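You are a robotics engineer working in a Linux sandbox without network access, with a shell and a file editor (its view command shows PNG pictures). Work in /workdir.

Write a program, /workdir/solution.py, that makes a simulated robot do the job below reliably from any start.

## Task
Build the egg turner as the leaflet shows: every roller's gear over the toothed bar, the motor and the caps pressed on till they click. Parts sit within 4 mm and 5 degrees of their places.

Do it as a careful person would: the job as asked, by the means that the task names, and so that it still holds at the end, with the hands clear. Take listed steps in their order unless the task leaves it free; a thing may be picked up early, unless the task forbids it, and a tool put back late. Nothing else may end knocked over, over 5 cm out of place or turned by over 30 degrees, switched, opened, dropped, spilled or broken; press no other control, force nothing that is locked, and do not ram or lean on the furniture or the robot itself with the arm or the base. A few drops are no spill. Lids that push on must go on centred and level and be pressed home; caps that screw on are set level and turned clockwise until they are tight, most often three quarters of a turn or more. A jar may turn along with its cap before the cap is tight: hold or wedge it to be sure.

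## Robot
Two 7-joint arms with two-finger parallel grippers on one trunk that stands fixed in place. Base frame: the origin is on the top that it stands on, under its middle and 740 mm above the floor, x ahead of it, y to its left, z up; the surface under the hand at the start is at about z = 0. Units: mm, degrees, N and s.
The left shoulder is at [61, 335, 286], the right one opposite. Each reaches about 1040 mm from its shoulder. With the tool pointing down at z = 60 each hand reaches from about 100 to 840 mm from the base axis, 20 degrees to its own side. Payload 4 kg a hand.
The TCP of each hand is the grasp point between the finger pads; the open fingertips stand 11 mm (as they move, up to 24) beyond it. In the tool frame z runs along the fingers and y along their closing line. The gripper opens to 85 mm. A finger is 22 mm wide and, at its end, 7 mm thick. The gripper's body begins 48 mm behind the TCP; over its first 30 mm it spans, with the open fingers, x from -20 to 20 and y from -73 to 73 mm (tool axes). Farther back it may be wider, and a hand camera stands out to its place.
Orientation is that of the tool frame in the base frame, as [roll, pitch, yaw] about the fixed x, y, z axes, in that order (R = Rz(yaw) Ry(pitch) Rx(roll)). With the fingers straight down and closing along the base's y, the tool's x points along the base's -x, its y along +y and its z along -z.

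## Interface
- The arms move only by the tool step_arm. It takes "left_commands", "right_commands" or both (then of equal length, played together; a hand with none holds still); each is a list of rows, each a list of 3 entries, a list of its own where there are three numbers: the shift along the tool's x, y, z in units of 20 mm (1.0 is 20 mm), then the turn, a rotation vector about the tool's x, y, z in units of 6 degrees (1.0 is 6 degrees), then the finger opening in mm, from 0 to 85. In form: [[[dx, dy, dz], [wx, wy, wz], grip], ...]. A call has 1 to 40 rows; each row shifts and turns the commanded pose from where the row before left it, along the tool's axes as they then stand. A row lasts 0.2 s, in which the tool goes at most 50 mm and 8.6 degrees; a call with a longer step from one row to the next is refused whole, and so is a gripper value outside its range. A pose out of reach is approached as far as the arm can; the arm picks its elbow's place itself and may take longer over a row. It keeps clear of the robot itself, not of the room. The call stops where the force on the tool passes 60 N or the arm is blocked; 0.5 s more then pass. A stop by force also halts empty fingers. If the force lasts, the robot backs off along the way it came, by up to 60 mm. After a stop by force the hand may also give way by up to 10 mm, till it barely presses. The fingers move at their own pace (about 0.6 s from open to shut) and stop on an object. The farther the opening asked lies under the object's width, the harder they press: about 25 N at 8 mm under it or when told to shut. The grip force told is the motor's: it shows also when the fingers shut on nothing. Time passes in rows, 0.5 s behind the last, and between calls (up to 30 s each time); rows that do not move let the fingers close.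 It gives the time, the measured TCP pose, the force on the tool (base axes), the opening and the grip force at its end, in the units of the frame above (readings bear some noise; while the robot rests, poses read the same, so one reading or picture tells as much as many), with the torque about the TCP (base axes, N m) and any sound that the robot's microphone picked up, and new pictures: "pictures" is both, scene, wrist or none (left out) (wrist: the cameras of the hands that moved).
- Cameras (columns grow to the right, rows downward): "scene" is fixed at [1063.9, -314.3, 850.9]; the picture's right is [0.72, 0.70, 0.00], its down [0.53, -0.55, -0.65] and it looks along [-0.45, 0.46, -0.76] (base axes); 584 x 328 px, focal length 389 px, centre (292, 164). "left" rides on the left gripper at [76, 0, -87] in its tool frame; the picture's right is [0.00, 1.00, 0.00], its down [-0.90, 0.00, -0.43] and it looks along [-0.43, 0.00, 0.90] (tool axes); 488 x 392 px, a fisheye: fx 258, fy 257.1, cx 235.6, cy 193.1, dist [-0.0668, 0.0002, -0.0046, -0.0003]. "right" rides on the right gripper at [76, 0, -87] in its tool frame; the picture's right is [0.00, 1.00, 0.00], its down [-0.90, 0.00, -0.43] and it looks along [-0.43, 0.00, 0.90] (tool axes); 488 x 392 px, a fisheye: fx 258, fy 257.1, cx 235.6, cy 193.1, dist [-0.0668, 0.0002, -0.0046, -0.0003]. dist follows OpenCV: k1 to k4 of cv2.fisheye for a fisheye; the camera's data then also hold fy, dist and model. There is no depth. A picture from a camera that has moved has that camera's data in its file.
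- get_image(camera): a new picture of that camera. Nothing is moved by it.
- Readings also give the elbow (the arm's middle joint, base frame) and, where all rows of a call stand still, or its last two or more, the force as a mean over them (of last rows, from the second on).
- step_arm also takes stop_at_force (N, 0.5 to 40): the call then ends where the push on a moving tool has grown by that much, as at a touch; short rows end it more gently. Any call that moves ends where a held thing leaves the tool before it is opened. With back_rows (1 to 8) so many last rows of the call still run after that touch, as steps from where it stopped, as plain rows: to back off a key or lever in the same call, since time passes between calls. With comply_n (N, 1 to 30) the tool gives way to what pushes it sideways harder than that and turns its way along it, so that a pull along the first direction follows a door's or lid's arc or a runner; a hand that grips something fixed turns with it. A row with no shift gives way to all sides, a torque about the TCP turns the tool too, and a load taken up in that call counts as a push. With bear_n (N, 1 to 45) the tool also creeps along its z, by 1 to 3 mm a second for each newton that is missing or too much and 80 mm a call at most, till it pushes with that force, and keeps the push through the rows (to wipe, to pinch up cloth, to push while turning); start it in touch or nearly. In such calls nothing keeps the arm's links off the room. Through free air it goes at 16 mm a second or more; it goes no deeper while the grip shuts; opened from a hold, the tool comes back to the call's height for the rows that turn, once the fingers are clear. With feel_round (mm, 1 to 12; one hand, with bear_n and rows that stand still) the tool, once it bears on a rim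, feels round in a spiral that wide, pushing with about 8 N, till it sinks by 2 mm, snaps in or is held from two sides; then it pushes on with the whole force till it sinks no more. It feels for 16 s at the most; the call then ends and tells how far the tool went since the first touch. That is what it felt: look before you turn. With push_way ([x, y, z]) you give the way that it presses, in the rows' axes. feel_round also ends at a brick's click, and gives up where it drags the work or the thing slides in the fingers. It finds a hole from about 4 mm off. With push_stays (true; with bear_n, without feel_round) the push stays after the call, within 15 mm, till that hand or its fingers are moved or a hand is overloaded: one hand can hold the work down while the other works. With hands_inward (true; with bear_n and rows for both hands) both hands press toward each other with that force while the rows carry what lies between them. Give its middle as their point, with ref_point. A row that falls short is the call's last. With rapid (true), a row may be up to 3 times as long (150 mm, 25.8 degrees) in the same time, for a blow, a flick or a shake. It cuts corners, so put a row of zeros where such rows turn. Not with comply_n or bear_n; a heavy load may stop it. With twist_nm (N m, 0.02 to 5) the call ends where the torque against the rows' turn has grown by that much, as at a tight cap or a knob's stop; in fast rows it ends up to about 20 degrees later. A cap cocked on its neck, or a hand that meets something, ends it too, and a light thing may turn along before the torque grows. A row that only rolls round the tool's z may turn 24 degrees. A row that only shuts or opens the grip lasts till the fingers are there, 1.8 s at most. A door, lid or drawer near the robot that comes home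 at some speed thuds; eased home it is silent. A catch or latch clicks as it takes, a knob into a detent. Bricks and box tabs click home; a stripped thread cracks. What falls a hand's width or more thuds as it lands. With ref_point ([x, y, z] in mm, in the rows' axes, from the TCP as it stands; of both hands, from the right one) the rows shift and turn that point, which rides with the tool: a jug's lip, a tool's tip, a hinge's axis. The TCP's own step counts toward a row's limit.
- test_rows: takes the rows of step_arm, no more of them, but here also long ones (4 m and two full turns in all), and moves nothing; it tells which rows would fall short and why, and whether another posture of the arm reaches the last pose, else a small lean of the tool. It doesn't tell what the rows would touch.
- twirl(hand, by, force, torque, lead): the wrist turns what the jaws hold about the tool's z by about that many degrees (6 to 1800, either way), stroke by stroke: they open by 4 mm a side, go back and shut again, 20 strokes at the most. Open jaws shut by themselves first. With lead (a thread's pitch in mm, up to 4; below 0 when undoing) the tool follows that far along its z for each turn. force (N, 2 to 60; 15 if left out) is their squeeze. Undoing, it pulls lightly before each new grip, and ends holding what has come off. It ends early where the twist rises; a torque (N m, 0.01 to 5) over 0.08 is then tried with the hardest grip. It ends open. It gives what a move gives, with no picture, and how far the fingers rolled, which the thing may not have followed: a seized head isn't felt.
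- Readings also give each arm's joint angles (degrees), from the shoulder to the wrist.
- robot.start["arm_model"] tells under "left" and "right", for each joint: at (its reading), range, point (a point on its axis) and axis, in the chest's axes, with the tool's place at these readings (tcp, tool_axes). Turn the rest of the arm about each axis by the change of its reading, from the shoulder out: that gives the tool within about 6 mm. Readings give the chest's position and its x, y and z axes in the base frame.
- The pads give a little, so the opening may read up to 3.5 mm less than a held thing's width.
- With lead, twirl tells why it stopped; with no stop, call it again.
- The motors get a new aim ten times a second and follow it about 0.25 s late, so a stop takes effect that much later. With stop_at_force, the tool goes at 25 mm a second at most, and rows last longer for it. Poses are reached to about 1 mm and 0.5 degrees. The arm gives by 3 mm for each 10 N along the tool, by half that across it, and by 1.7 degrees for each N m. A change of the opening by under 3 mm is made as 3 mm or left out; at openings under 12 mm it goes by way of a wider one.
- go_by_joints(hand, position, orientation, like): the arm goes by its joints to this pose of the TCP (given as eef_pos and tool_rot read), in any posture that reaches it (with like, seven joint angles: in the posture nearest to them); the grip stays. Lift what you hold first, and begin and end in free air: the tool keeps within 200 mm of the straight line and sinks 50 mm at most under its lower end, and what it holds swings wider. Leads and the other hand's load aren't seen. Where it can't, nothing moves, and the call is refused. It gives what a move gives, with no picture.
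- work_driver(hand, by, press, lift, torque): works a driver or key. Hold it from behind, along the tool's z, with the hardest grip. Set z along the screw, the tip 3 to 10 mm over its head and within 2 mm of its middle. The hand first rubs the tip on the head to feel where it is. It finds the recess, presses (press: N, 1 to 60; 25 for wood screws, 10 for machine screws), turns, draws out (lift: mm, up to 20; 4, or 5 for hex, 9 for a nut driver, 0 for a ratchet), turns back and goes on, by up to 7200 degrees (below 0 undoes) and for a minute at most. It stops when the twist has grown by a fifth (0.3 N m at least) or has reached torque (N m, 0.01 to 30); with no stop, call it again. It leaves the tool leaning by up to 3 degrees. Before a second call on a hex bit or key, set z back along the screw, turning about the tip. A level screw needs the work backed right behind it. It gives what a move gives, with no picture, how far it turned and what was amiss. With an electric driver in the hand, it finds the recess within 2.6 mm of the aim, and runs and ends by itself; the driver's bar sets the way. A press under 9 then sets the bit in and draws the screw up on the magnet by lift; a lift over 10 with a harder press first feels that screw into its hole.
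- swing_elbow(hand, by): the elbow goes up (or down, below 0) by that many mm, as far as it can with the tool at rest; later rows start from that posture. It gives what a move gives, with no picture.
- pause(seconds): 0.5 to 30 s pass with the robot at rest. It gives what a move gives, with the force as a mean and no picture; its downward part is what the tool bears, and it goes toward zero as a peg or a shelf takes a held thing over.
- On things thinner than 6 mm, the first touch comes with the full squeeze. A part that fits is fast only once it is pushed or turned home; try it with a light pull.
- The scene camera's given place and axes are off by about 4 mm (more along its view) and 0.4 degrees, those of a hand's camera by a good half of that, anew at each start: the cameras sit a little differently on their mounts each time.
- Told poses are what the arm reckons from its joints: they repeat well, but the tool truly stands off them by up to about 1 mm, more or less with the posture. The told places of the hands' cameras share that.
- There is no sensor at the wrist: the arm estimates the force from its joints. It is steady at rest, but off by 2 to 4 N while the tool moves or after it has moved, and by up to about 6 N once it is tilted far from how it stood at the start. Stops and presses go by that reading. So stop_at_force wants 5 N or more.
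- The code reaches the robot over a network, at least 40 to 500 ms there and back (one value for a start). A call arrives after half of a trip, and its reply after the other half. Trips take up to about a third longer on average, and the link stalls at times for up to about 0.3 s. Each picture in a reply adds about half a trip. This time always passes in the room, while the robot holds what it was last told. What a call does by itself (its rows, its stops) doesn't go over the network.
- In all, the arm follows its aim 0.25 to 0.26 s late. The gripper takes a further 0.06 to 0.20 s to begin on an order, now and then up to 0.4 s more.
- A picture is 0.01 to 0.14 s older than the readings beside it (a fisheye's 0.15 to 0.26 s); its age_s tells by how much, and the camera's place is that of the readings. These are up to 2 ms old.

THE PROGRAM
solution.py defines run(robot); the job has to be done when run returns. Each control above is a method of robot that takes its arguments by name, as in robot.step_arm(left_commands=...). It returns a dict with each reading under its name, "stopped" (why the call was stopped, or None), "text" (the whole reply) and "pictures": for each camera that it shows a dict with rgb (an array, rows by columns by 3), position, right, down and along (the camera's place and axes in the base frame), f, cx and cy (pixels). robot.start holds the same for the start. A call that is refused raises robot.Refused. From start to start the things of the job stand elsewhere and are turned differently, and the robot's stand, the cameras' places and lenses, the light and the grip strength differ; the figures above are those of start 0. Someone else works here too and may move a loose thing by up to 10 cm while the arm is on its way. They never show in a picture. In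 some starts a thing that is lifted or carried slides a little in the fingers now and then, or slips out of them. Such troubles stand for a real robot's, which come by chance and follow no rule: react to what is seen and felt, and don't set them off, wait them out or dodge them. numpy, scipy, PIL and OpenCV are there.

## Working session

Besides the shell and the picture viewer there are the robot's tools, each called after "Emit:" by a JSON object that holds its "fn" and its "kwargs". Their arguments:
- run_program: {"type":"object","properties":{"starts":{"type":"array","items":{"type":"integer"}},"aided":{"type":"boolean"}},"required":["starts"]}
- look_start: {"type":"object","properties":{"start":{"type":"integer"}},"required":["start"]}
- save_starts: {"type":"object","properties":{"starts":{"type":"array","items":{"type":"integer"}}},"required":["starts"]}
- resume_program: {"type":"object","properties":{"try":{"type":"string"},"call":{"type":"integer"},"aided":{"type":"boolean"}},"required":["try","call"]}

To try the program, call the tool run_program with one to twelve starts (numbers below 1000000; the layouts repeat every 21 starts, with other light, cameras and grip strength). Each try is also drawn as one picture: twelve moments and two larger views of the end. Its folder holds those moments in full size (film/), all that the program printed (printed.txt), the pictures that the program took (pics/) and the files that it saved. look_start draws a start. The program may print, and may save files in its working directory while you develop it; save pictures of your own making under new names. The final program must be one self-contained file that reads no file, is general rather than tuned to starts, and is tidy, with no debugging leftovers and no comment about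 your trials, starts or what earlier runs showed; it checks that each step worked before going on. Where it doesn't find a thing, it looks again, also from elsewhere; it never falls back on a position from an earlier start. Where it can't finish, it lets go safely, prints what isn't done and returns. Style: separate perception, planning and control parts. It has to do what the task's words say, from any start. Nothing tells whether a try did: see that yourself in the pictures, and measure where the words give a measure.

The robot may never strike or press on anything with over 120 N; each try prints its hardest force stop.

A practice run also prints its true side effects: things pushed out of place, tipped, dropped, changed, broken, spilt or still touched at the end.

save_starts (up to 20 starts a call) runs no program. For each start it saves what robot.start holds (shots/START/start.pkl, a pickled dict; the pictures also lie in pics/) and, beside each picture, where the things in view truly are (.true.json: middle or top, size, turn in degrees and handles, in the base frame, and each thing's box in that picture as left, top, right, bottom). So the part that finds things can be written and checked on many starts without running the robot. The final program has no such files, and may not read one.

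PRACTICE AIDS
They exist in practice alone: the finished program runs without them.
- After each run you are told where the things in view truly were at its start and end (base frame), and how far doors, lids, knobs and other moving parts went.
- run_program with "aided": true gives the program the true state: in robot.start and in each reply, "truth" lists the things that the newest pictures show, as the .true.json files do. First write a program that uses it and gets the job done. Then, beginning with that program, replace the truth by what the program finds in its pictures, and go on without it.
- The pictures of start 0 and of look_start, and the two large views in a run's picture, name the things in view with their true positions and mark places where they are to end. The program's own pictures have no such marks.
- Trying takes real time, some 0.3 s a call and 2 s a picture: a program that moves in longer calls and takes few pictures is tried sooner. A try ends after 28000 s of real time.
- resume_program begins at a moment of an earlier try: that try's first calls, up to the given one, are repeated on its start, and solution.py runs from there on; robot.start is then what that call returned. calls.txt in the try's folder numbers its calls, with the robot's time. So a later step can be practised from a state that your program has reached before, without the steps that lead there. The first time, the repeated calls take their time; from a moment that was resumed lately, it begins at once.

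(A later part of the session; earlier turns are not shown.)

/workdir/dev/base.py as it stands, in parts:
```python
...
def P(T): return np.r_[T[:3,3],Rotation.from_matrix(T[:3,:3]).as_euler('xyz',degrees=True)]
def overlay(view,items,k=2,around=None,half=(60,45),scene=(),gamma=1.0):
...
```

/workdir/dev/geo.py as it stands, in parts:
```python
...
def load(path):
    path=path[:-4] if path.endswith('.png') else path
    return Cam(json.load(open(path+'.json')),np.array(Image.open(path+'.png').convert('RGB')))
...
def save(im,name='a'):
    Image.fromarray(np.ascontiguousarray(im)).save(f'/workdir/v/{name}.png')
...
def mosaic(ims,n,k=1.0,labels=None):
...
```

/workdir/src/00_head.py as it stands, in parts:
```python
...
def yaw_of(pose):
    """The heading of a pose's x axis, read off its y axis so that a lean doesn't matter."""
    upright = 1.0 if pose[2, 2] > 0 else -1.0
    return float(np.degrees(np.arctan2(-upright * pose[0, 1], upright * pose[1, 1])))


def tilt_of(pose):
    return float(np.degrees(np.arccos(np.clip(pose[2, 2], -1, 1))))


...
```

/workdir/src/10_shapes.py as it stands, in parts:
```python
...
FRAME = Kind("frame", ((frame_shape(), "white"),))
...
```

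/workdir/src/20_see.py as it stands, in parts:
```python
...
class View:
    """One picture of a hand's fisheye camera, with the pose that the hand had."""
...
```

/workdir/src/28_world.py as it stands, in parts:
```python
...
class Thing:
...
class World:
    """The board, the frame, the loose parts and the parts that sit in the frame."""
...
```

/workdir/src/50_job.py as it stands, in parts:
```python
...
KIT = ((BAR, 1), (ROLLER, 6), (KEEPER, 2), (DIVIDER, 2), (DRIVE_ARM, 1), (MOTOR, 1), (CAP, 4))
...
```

```bash
cd /workdir; cat runs/010_start0/printed.txt | cut -c1-260
```

```text
[c16 v13 t96] pick left toothed bar cost 0.0 [580. 380.  19.]
  down toothed bar [-0.4  1.  -0.8] [0.7 1.2 0.9] None False
  check toothed bar 0.97 135 [-0.1  0.1 -0.3  0.   0.3  0.1]
[c28 v18 t126] pick left roller cost 0.0 [ 554. -136.   25.]
  down roller [-0.9  0.5  0.2] [-0.2  0.6 -0.1] None False
  check roller 1.0 118 [ 0.3 -0.  -1.   0.  -0.9  0.1]
[c40 v23 t152] pick left roller cost 0.0 [ 503. -136.   25.]
  down roller [-0.2  1.   1. ] [0.9 0.6 0.8] None False
  check roller 1.0 118 [-1.1 -0.8 -1.2  0.  -0.7 -0.1]
[c52 v28 t179] pick left roller cost 0.0 [ 451. -136.   26.]
  down roller [-0.2  0.6  0.9] [1.7 0.2 0.8] None False
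  check roller 1.0 119 [-0.1 -0.8 -0.5  0.  -0.5  0.1]
[c65 v33 t209] pick right roller cost 0.0 [ 606. -137.   25.]
  down roller [-0.  -0.5  0.1] [-0.4  0.8  0.3] None False
  check roller 0.99 118 [-0.9  0.  -0.6  0.  -0.6 -0. ]
[c77 v38 t235] pick right roller cost 0.0 [ 657. -137.   25.]
  down roller [ 0.7 -0.2  0.9] [0.5 0.9 0. ] None False
  check roller 1.0 118 [-1.3 -0.  -0.5  0.  -0.3 -0.1]
[c89 v43 t261] pick right roller cost 0.0 [ 710. -136.   26.]
  down roller [-0.  -0.2  1.3] [-0.1  0.1  0. ] None False
  check roller 0.99 118 [-1.1 -0.1 -0.7  0.  -0.4 -0.2]
[c102 v48 t290] pick left keeper strip cost 0.0 [580. 430.  24.]
  down keeper strip [-0.2  0.6  0.7] [ 0.4  0.6 -0.3] None False
  check keeper strip 0.99 273 [ 0.6  0.1 -1.  -0.   0.2 -0. ]
[c114 v53 t317] pick left keeper strip cost 0.0 [580. 482.  23.]
  down keeper strip [0.2 1.  1. ] [0.8 1.2 1.1] None False
  check keeper strip 1.0 273 [ 1.4  0.3 -1.5 -0.   0.3  0.3]
[c127 v59 t345] pick left cap cost 0.0 [609. -22.  17.]
  down cap [-0.3  0.4  1.6] [ 1.6 -1.4  0.6] None False
  pressed False [ 1.   0.2 -4.9] [-5.6  0.1 28.6] time: 365.8
left_eef_pos: [448.3, 267.1, 75.1]
left_tool_rot: [-179.8, 0.0, -0.3]
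left_force: [-5.6, 0.1, 28.6]
left_mean force: [-4.74, -0.17, 24.24]
left_wrist_torque: [-0.46, -0.08, -0.04]
left_grip_width: 16.5
left_grasp_force: 24.6
left_joint angles: [-5.7, 33.4, -20.8, 114.3, 19.7, 35.8, -27.8]
left_elbow: [288.1, 359.1, 637.9]
right_eef_pos: [479.4, -478.9, 282.4]
right_tool_rot: [-179.9, 0
TROUBLE the left arm didn't arrive: it fell short
[c142 v64 t379] pick left cap cost 1.2 [662. -22.  17.]
  down cap [ 0.8 -0.1 16.4] [0.9 0.  0.7] stopped in row 3 (left hand): the force on the tool changed by as much as was asked; the commanded pose now lies on the row's line, as far along as the tool got False
  pressed False [ 2.1 -0.3 12.9] [-3.2  3.  27.8] time: 398.4
left_eef_pos: [442.5, 267.1, 89.1]
left_tool_rot: [-179.5, -19.0, -0.3]
left_force: [-3.2, 3.0, 27.8]
left_mean force: [-3.01, 2.93, 25.37]
left_wrist_torque: [-0.27, 0.03, 0.0]
left_grip_width: 16.8
left_grasp_force: 24.9
left_joint angles: [14.9, 23.5, 2.8, 133.8, 37.9, 5.3, -49.5]
left_elbow: [223.9, 292.1, 671.9]
right_eef_pos: [479.4, -478.9, 282.4]
right_tool_rot: [-179.9, 0.1, -
TROUBLE the left arm didn't arrive: it fell short
[c157 v69 t412] pick left cap cost 1.2 [758. 157.   9.]
[c161 v70 t421] set_down left cap cost 1.2 [758. 157.   9.]
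[c167 v72 t434] pick left cap cost 1.0 [580. 399.  18.]
[c171 v73 t442] set_down left cap cost 1.0 [580. 399.  18.]
TROUBLE a cap isn't where it was
Traceback (most recent call last):
  File "solution.py", line 1541, in run
    try: _run(robot)
         ~~~~^^^^^^^
  File "solution.py", line 1503, in run
    Job(robot).run()
    ~~~~~~~~~~~~~~^^
  File "solution.py", line 1498, in run
    self.build(kind, seats)
    ~~~~~~~~~~^^^^^^^^^^^^^
  File "solution.py", line 1482, in build
    move, views = self.choose(kind, seats if kind is CAP else seats[:1])
                  ~~~~~~~~~~~^^^^^^^^^^^^^^^^^^^^^^^^^^^^^^^^^^^^^^^^^^^
  File "solution.py", line 1383, in choose
    views = self.examine(thing, side, yaw)
  File "solution.py", line 1346, in examine
    raise Trouble(f"a {thing.kind.name} isn't where it was")
<run_path>.Trouble: a cap isn't where it was
cpu 38
                                                                                                                                                                                                                                                                    
```

View /workdir/runs/010_start0/film.png

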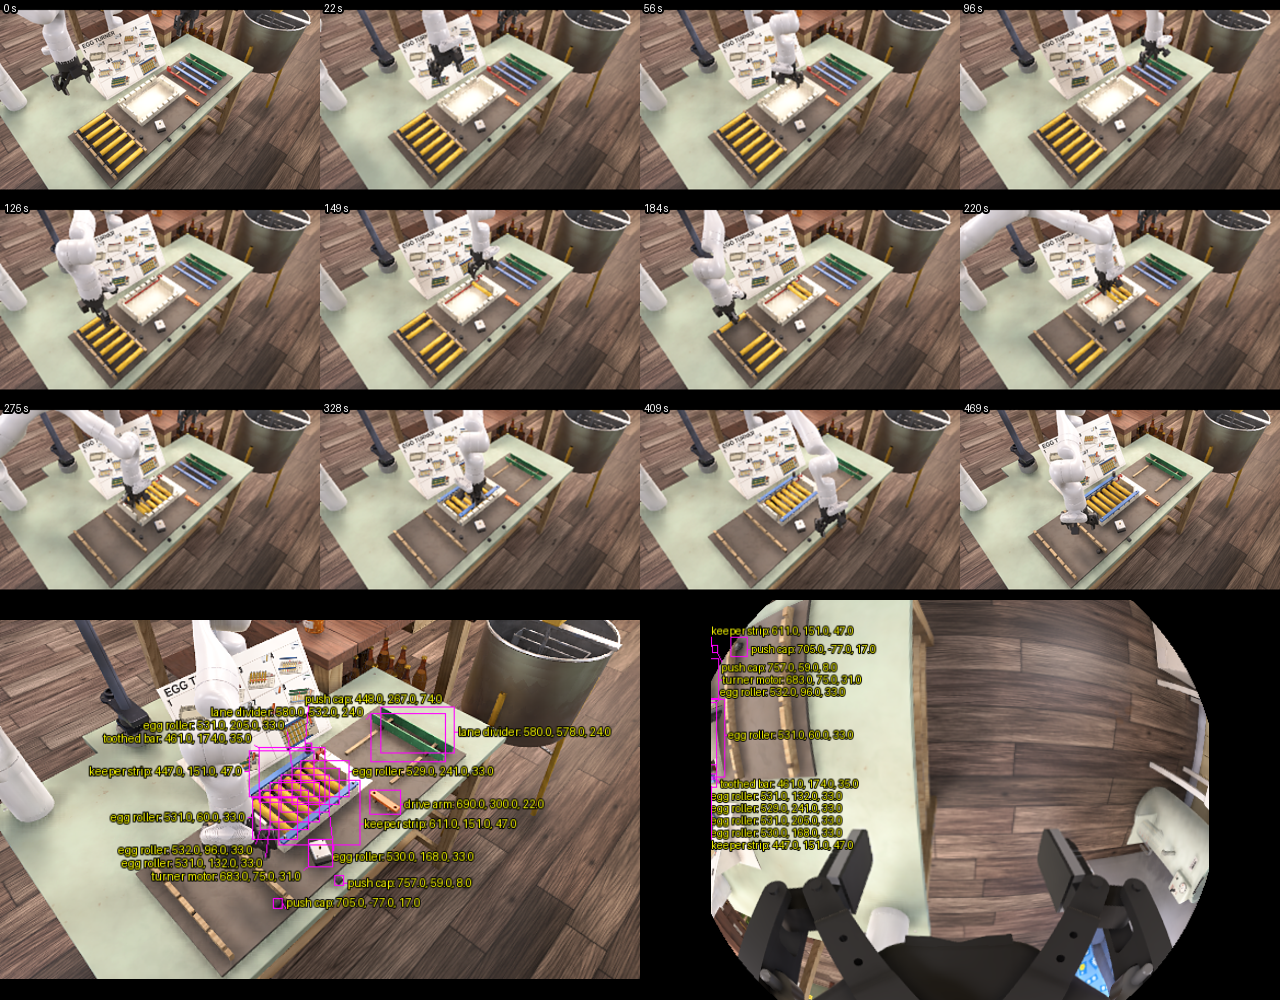

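```bash
cd /workdir; cat >> dev/base.py <<'EOF'
KN={k.name:k for k,_ in KIT}
def log(run):
    f=sorted(glob.glob(f'/workdir/runs/{run}*/log.pkl'))[0];L=pickle.load(open(f,'rb'))
    for v in L['views']:
        v['view']=View(dict(v['pic'],rgb=cv2.imdecode(v['png'],1)),v['hand'],v['mount'],v['w'])
    return L
def calls(L,a,b):
    for i in range(a,min(b,len(L['calls']))):
        c=L['calls'][i];t=c['text'];snd=[l for l in t.split('\n') if not l.startswith(('left','right','time','chest','pic'))]
        print(i+1,c['side'][0],'%.0f'%c['t'],c['who'],np.round(c['pose'][:3,3],1),'yaw %.0f lean %.1f'%(yaw_of(c['pose']),180-tilt_of(c['pose'])),'d',np.round((c['pose']-c['aim'])[:3,3],1) if c['aim'] is not None else '','w',c['w'],'F',c['f'],' '.join(snd)[:200])
def world_of(s):
    w=World();w.frame,w.board=s['frame'],s['board'];w.loose=[Thing(KN[n],p) for n,p in s['loose']];w.fitted=[Thing(KN[n],p) for n,p in s['fitted']];return w
def items(v):
    s=v['state'];out=[(KN[n].shape,p) for n,p in s['loose']]
    if s['frame'] is not None: out+=[(KN[n].shape,s['frame']@p) for n,p in s['fitted']]+[(FRAME.shape,s['frame'])]
    if s['held']: out.append((KN[s['held']].shape,v['hand']@s['hold']))
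    return out
def sheet(L,idx,n=3,k=1,ov=False,gamma=0.8):
    ims=[overlay(L['views'][i]['view'],items(L['views'][i]) if ov else [],k=k,gamma=gamma,scene=items(L['views'][i]) if ov else ()) for i in idx]
    save(mosaic(ims,n,labels=['%d %s'%(i,L['views'][i]['who'][0]) for i in idx]))
EOF
cd dev; cat > t.py <<'EOF'
from base import *
L=log('010');calls(L,124,180)
print(L['calls'][136]['text'])
sheet(L,[57,58,59,60,61,62,63,64,65,66,67,68],4)
EOF
python t.py
```

```text
125 l 338 go<travel [612.1 154.1 162.8] yaw -90 lean 0.2 d [0.  1.  2.2] w 84.8 F [1.  1.  0.1] 
126 l 342 go<travel [617.3 -35.7  82.9] yaw -60 lean 0.2 d [0.1 1.6 2.3] w 85.2 F [-0.2  0.5  1.3] 
127 l 345 go<travel [563.2  57.3  93.1] yaw -60 lean 0.1 d [-0.1  1.3  2.5] w 85.2 F [0.9 0.6 0.2] 
128 l 348 go<travel [609.3 -20.7  58.6] yaw -60 lean 0.1 d [0.3 1.5 1.8] w 28.5 F [0.2 0.5 0.6] 
129 l 350 feel<pick [609.6 -20.7  38.3] yaw -60 lean 0.1 d [0.6 1.5 1.8] w 28.5 F [-0.5  1.3 -0.3] 
130 l 352 pick<g [609.6 -20.8  38.4] yaw -60 lean 0.1 d [0.6 1.4 1.9] w 16.8 F [-0.2  0.9 -0.2] 
131 l 353 go<pick [609.2 -20.8  58.9] yaw -60 lean 0.1 d [0.2 1.4 2.4] w 16.8 F [ 1.3 -0.1  0.8] 
132 l 357 go<travel [447.5 268.2 111.4] yaw -0 lean 0.1 d [-0.3  1.1  1.7] w 16.8 F [0.6 1.6 0.8] 
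133 l 359 go<look [448.  267.3  96.2] yaw -0 lean 0.1 d [-0.2  0.9  1.8] w 16.8 F [0.6 0.8 0.9] 
134 l 360 go<insert [447.3 267.8  95.2] yaw -0 lean 0.6 d [-0.   0.9  2.2] w 16.8 F [-0.3  0.4  1.2] 
135 l 362 feel<insert [447.  267.3  81.6] yaw -0 lean 0.5 d [-0.3  0.4  2.6] w 16.8 F [ 1.6 -1.4  0.6] 
136 l 366 press<insert [448.3 267.1  75.1] yaw -0 lean 0.2 d [ 1.   0.2 -3.9] w 16.5 F [-5.6  0.1 28.6] heard: snap
137 l 367 go<insert [448.2 267.2  75.1] yaw -0 lean 0.1 d [-0.1  0.1 -0.5] w 16.5 F [-4.5 -0.6 26.8] 
138 l 368 let_go<insert [448.4 266.8  75.1] yaw -0 lean 0.1 d [ 0.1 -0.3 -0.5] w 25.5 F [0.1 1.  0.5] 
139 l 370 let_go<insert [447.  268.1  87.5] yaw -0 lean 0.6 d [ -1.3   1.  -13.1] w 25.5 F [-0.2  1.6 -0.5] 
140 l 372 go<travel [445.  267.2 158.8] yaw 0 lean 0.4 d [ -0.    0.3 -13.1] w 85.2 F [ 0.3  0.5 -0.3] 
141 l 376 go<travel [651.4 -21.2  80.2] yaw -45 lean 0.2 d [-1.1  0.4 -0.5] w 85.2 F [-0.1 -0.2  0. ] 
142 l 379 go<travel [596.9  41.7  90.7] yaw -45 lean 0.2 d [-0.9  0.  -0. ] w 85.2 F [0.7 1.1 0.5] 
143 l 382 go<travel [658.8 -19.2  57.4] yaw -45 lean 9.7 d [-0.8  0.3 -0.8] w 28.5 F [-0.3  0.4 -0.1] 
144 l 384 feel<pick [658.5 -19.4  37.6] yaw -45 lean 9.7 d [-1.   0.2 -0.7] w 28.5 F [0.  1.2 1. ] 
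145 l 385 pick<g [658.5 -19.4  37.6] yaw -45 lean 9.7 d [-1.   0.2 -0.7] w 16.5 F [0.2 1.1 1. ] 
146 l 386 go<pick [658.8 -19.7  57.8] yaw -45 lean 9.8 d [-0.7 -0.1 -0.5] w 16.5 F [ 0.8  0.7 -1.7] 
147 l 390 go<travel [443.5 267.  108.7] yaw -0 lean 9.9 d [ 0.   0.1 -0.1] w 16.8 F [-0.1  0.7  0.6] 
148 l 392 go<look [441.9 268.3  93. ] yaw -0 lean 17.9 d [1.2 0.9 2.4] w 16.8 F [1.6 2.3 4.4] 
149 l 394 go<insert [441.8 267.5  93.1] yaw -0 lean 18.3 d [1.4 0.1 3.9] w 16.8 F [1.1 0.5 6.7] 
150 l 395 feel<insert [441.2 267.3  92.6] yaw 0 lean 18.4 d [ 0.8 -0.1 17.4] w 16.8 F [0.9 0.  0.7] stopped in row 3 (left hand): the force on the tool changed by as much as was asked; the commanded pose now lies on the row's line, as far along as the tool got
151 l 398 press<insert [442.5 267.1  89.1] yaw -0 lean 19.0 d [ 1.3 -0.2 -3.5] w 16.8 F [-3.2  3.  27.8] 
152 l 400 go<insert [442.4 267.1  89. ] yaw -0 lean 19.3 d [-0.1  0.  -0.6] w 16.8 F [-2.5  2.1 26.1] 
153 l 401 let_go<insert [442.5 267.9  88.9] yaw -0 lean 19.2 d [ 0.   0.8 -0.7] w 25.5 F [0.4 0.5 1.2] 
154 l 402 let_go<insert [441.1 267.8 102.7] yaw -0 lean 18.3 d [ -1.4   0.7 -11.9] w 25.5 F [-0.3 -0.4 -0.1] 
155 l 405 go<travel [443.8 267.7 159.3] yaw -0 lean 0.9 d [ -0.8   0.3 -12.5] w 85.2 F [ 0.4  0.9 -1. ] 
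156 l 409 go<travel [808.7 145.2  50.8] yaw -14 lean 20.0 d [ 0.2  1.3 -0.1] w 85.2 F [0.3 0.9 0.4] 
157 l 412 go<travel [670.8 180.   81.8] yaw -14 lean 0.2 d [-0.1  0.9  0.1] w 85.2 F [-0.2  1.1  0.4] 
158 l 416 go<travel [754.5 157.7  51.6] yaw -2 lean 10.1 d [-0.4  1.  -0.1] w 28.5 F [ 0.5 -0.1  0.4] 
159 l 418 feel<pick [754.8 157.5  29.2] yaw -3 lean 10.1 d [-0.   0.7 -0.1] w 28.5 F [0.4 0.  1.1] 
160 l 420 pick<g [754.8 157.5  29.1] yaw -2 lean 10.1 d [-0.   0.7 -0.2] w 16.8 F [0.4 0.  1.3] 
161 l 421 go<pick [754.2 157.6  49. ] yaw -3 lean 10.1 d [-0.6  0.8 -0.3] w 16.8 F [ 1.2  0.  -0.4] 
162 l 424 go<travel [576.9 400.3  55.6] yaw -0 lean 9.9 d [0.1 0.2 1.3] w 16.8 F [0.4 0.5 0.4] 
163 l 426 feel<set_down [576.7 399.9  39.8] yaw 0 lean 10.1 d [-0.1 -0.2  0.5] w 16.8 F [0.7 0.  0.5] 
164 l 427 let_go<set_down [576.7 399.9  39.9] yaw 0 lean 10.1 d [-0.1 -0.2  0.6] w 28.0 F [ 0.7 -0.1  0.6] 
165 l 429 let_go<set_down [576.6 400.2  65.6] yaw 0 lean 10.1 d [-0.2  0.1  1.3] w 28.0 F [ 0.   0.4 -0.4] 
166 l 432 go<travel [598.2 400.   83.8] yaw -0 lean 0.1 d [0.2 0.1 0.9] w 85.2 F [-0.1  0.6  0. ] 
167 l 434 go<travel [490.3 399.1  94.3] yaw -0 lean 0.1 d [-0.  -0.8  1.4] w 85.2 F [-0.4  1.1  0.6] 
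168 l 438 go<travel [583.7 399.1  59.5] yaw -1 lean 0.1 d [0.2 0.  1. ] w 27.5 F [0.2 0.7 0.2] 
169 l 440 feel<pick [583.  399.5  37.3] yaw -1 lean 0.1 d [-0.4  0.4  1.3] w 27.5 F [-0.2  0.5  0.8] 
170 l 441 pick<g [583.  399.5  37.3] yaw -1 lean 0.1 d [-0.4  0.4  1.3] w 16.8 F [-0.4  0.6  1.1] 
171 l 442 go<pick [584.1 399.2  58. ] yaw -1 lean 0.1 d [0.7 0.1 2. ] w 16.8 F [0.2 0.1 0. ] 
172 l 447 go<travel [ 652.  -139.9   44.1] yaw 0 lean 73.2 d [ 0.2  0.1 -0. ] w 16.8 F [ 0.8 -1.5  1. ] 
173 l 449 feel<set_down [ 653.4 -139.7   34.5] yaw 0 lean 72.3 d [1.6 0.3 5.4] w 16.8 F [ 1.1 -0.2  2.3] stopped in row 8 (left hand): the force on the tool changed by as much as was asked; the commanded pose now lies on the row's line, as far along as the tool got
174 l 450 let_go<set_down [ 653.2 -140.    34.5] yaw 0 lean 72.3 d [-0.2 -0.3  0. ] w 27.5 F [ 0.2 -0.3  1.7] 
175 l 452 let_go<set_down [ 652.9 -139.9   60.2] yaw 0 lean 72.3 d [-0.5 -0.2  0.7] w 27.5 F [ 0.8 -0.5 -1. ] 
176 l 453 go<use [ 651.8 -139.1  230.9] yaw 0 lean 72.4 d [-1.6  0.6  0.9] w 27.5 F [ 0.  -0.9 -1.2] 
177 l 460 use<examine [480.  480.1 280.1] yaw -0 lean 0.1 d [-173.4  619.8   50.1] w 27.5 F [ 0.9  0.2 -0.4] 
178 l 466 go<travel [ 692.7 -156.9   67.9] yaw -38 lean 20.0 d [-0.1 -0.7 -0.5] w 85.2 F [0.5 0.3 1.1] 
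179 l 469 go<travel [607.9 -76.3  99.1] yaw -45 lean 0.2 d [ 0.1 -0.3 -0. ] w 85.2 F [1.  1.2 0. ] 
time: 367.0
left_eef_pos: [448.2, 267.2, 75.1]
left_tool_rot: [-179.9, 0.0, -0.3]
left_force: [-4.5, -0.6, 26.8]
left_mean force: [-4.7, -0.58, 26.94]
left_wrist_torque: [-0.49, -0.05, 0.05]
left_grip_width: 16.5
left_grasp_force: 24.4
left_joint angles: [-5.7, 33.3, -20.7, 114.3, 19.6, 35.7, -27.7]
left_elbow: [288.0, 359.0, 639.1]
right_eef_pos: [479.4, -478.8, 282.4]
right_tool_rot: [-179.9, 0.1, -0.2]
right_force: [-0.6, -0.2, 0.1]
right_mean force: [-0.47, -0.21, 0.13]
right_wrist_torque: [0.16, 0.13, 0.06]
right_grip_width: 85.2
right_grasp_force: 0.0
right_joint angles: [3.0, 21.5, 32.8, 87.3, -11.8, 74.9, 30.9]
right_elbow: [217.9, -328.0, 676.0]
left joints allow a turn about the tool's z of: [250.0, -230.0]
chest position: [-0.0, -0.1, 285.7]
chest axes: [[1.0, 0.0, 0.0004], [0.0, 1.0, 0.0002], [-0.0004, -0.0002, 1.0]]
```

View /workdir/v/a.png

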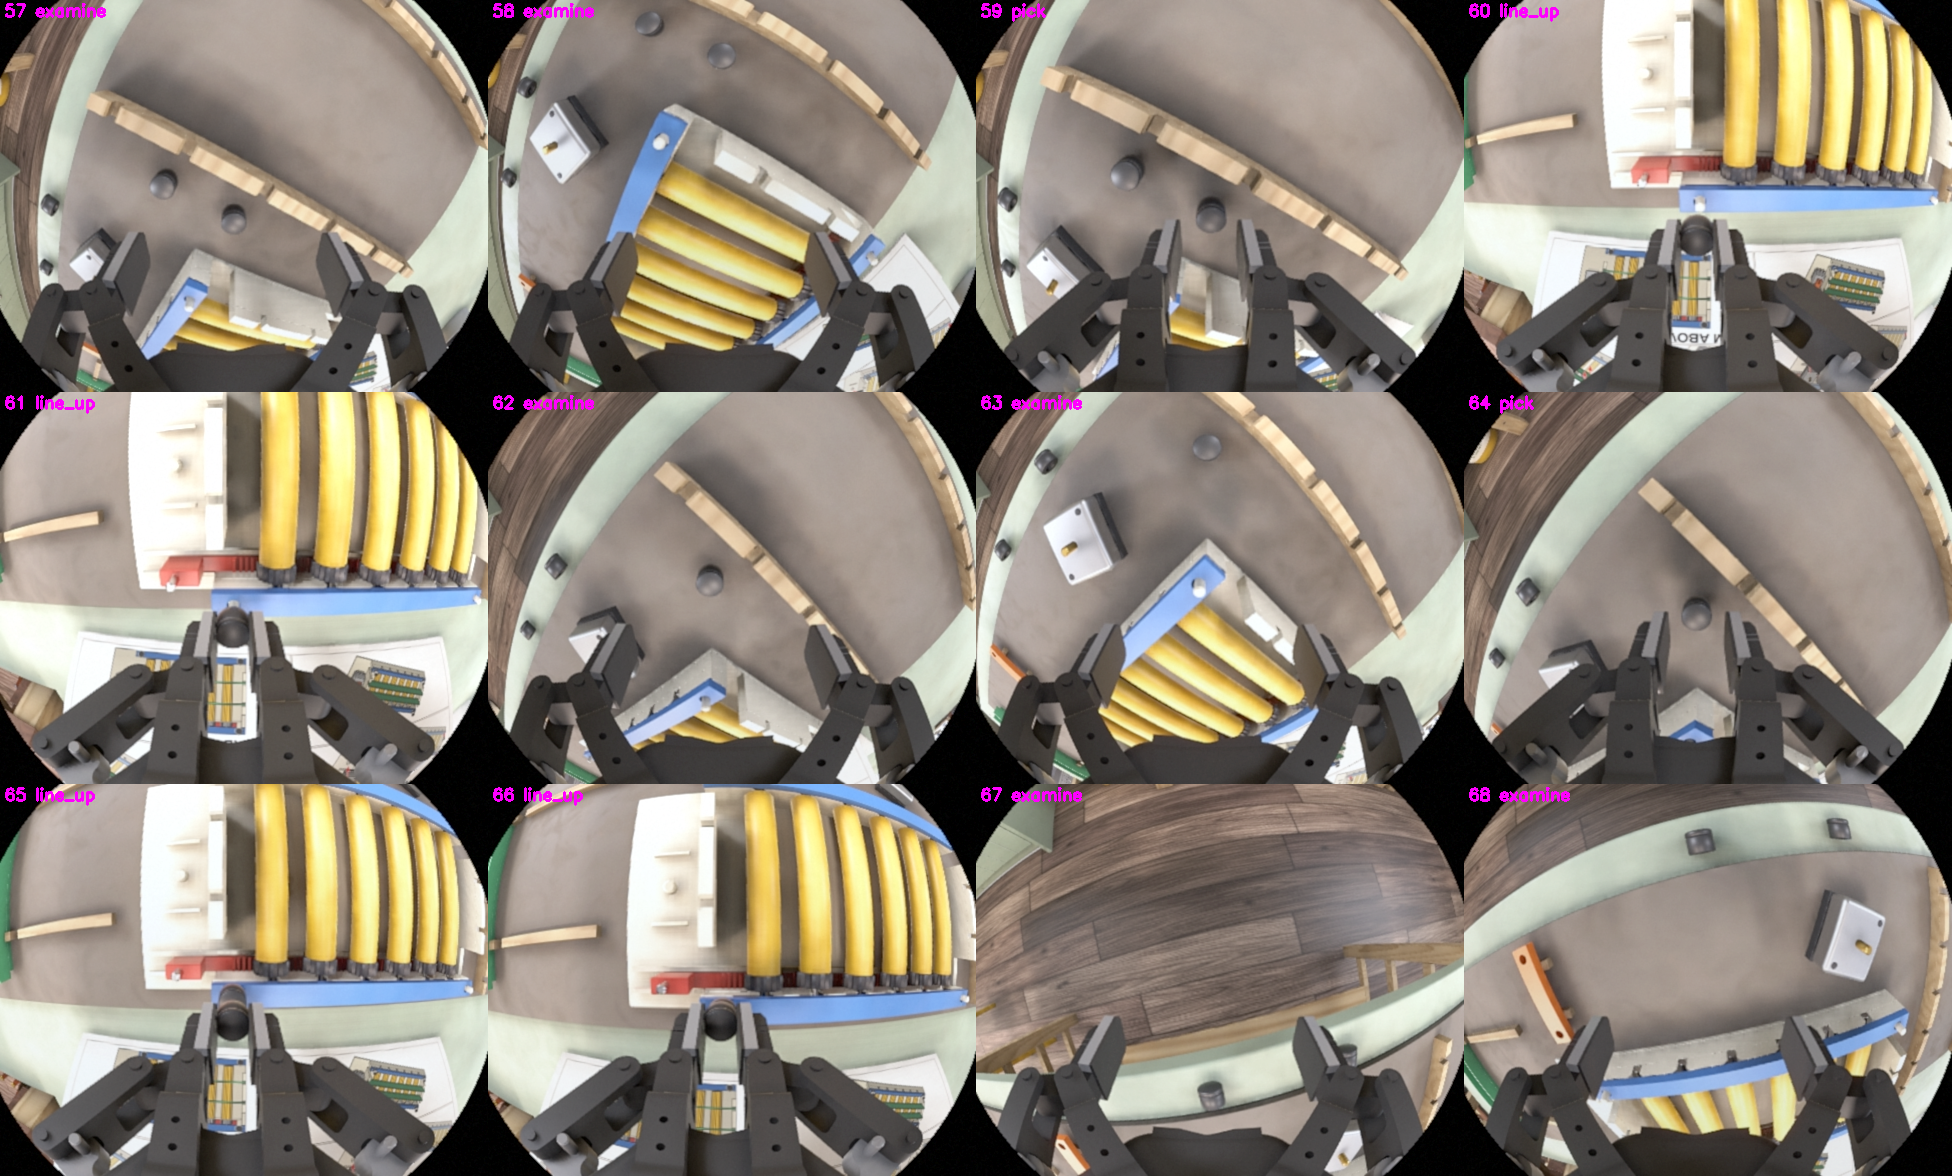

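```bash
cd /workdir/dev; cat > t.py <<'EOF'
from base import *
L=log('010')
n=len(L['views']);print(n)
for i in range(68,n):
    v=L['views'][i];print(i,v['who'],[(t['name'],t.get('middle')) for t in v['truth'] if 'cap' in t['name']], [P(p).round(0) for k,p in v['state']['loose'] if k=='cap'])
print(L['views'][-1]['truth'][-1])
print(P(L['end']['frame']))
sheet(L,list(range(69,n)),3)
EOF
python t.py
```

```text
75
68 ['examine', 'choose', 'build'] [('push cap', None), ('push cap', None), ('push cap', None), ('push cap', None)] [array([758., 157.,   9.,   7.,  90.,   6.]), array([756.,  59.,   9.,  -6.,  90., -10.])]
69 ['pick', 'g', 'build'] [('push cap', None), ('push cap', None), ('push cap', None), ('push cap', None)] [array([758., 157.,   9.,  -6.,  90.,  -8.]), array([756.,  59.,   9.,  -6.,  90., -10.])]
70 ['examine', 'choose', 'build'] [('push cap', None), ('push cap', None), ('push cap', None), ('push cap', None)] [array([756.,  59.,   9.,  -6.,  90., -10.]), array([580., 400.,  20.,   0.,   0.,   0.])]
71 ['examine', 'choose', 'build'] [('push cap', None), ('push cap', None), ('push cap', None), ('push cap', None)] [array([756.,  59.,   9.,  -6.,  90., -10.]), array([580., 400.,  20.,   0.,   0.,   0.])]
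72 ['pick', 'g', 'build'] [('push cap', None), ('push cap', None), ('push cap', None), ('push cap', None)] [array([756.,  59.,   9.,  -6.,  90., -10.]), array([580., 399.,  18.,   2.,  90.,   0.])]
73 ['examine', 'choose', 'build'] [('push cap', None), ('push cap', None), ('push cap', None), ('push cap', None)] [array([756.,  59.,   9.,  -6.,  90., -10.]), array([ 671., -140.,   26.,    0.,    0.,    0.])]
74 ['examine', 'choose', 'build'] [('push cap', None), ('push cap', None), ('push cap', None), ('push cap', None)] [array([756.,  59.,   9.,  -6.,  90., -10.]), array([ 671., -140.,   26.,    0.,    0.,    0.])]
{'name': 'push cap', 'centre': [705.0, -77.0, 17.0], 'size': [17.0, 17.0, 15.0], 'yaw': -94.0, 'tilt': 0, 'foot_top_z': [9.0, 24.0]}
[529.66 150.3   10.34   0.01   0.03  89.93]<sys>:0: UserWarning: Gimbal lock detected. Setting third angle to zero since it is not possible to uniquely determine all angles.
```

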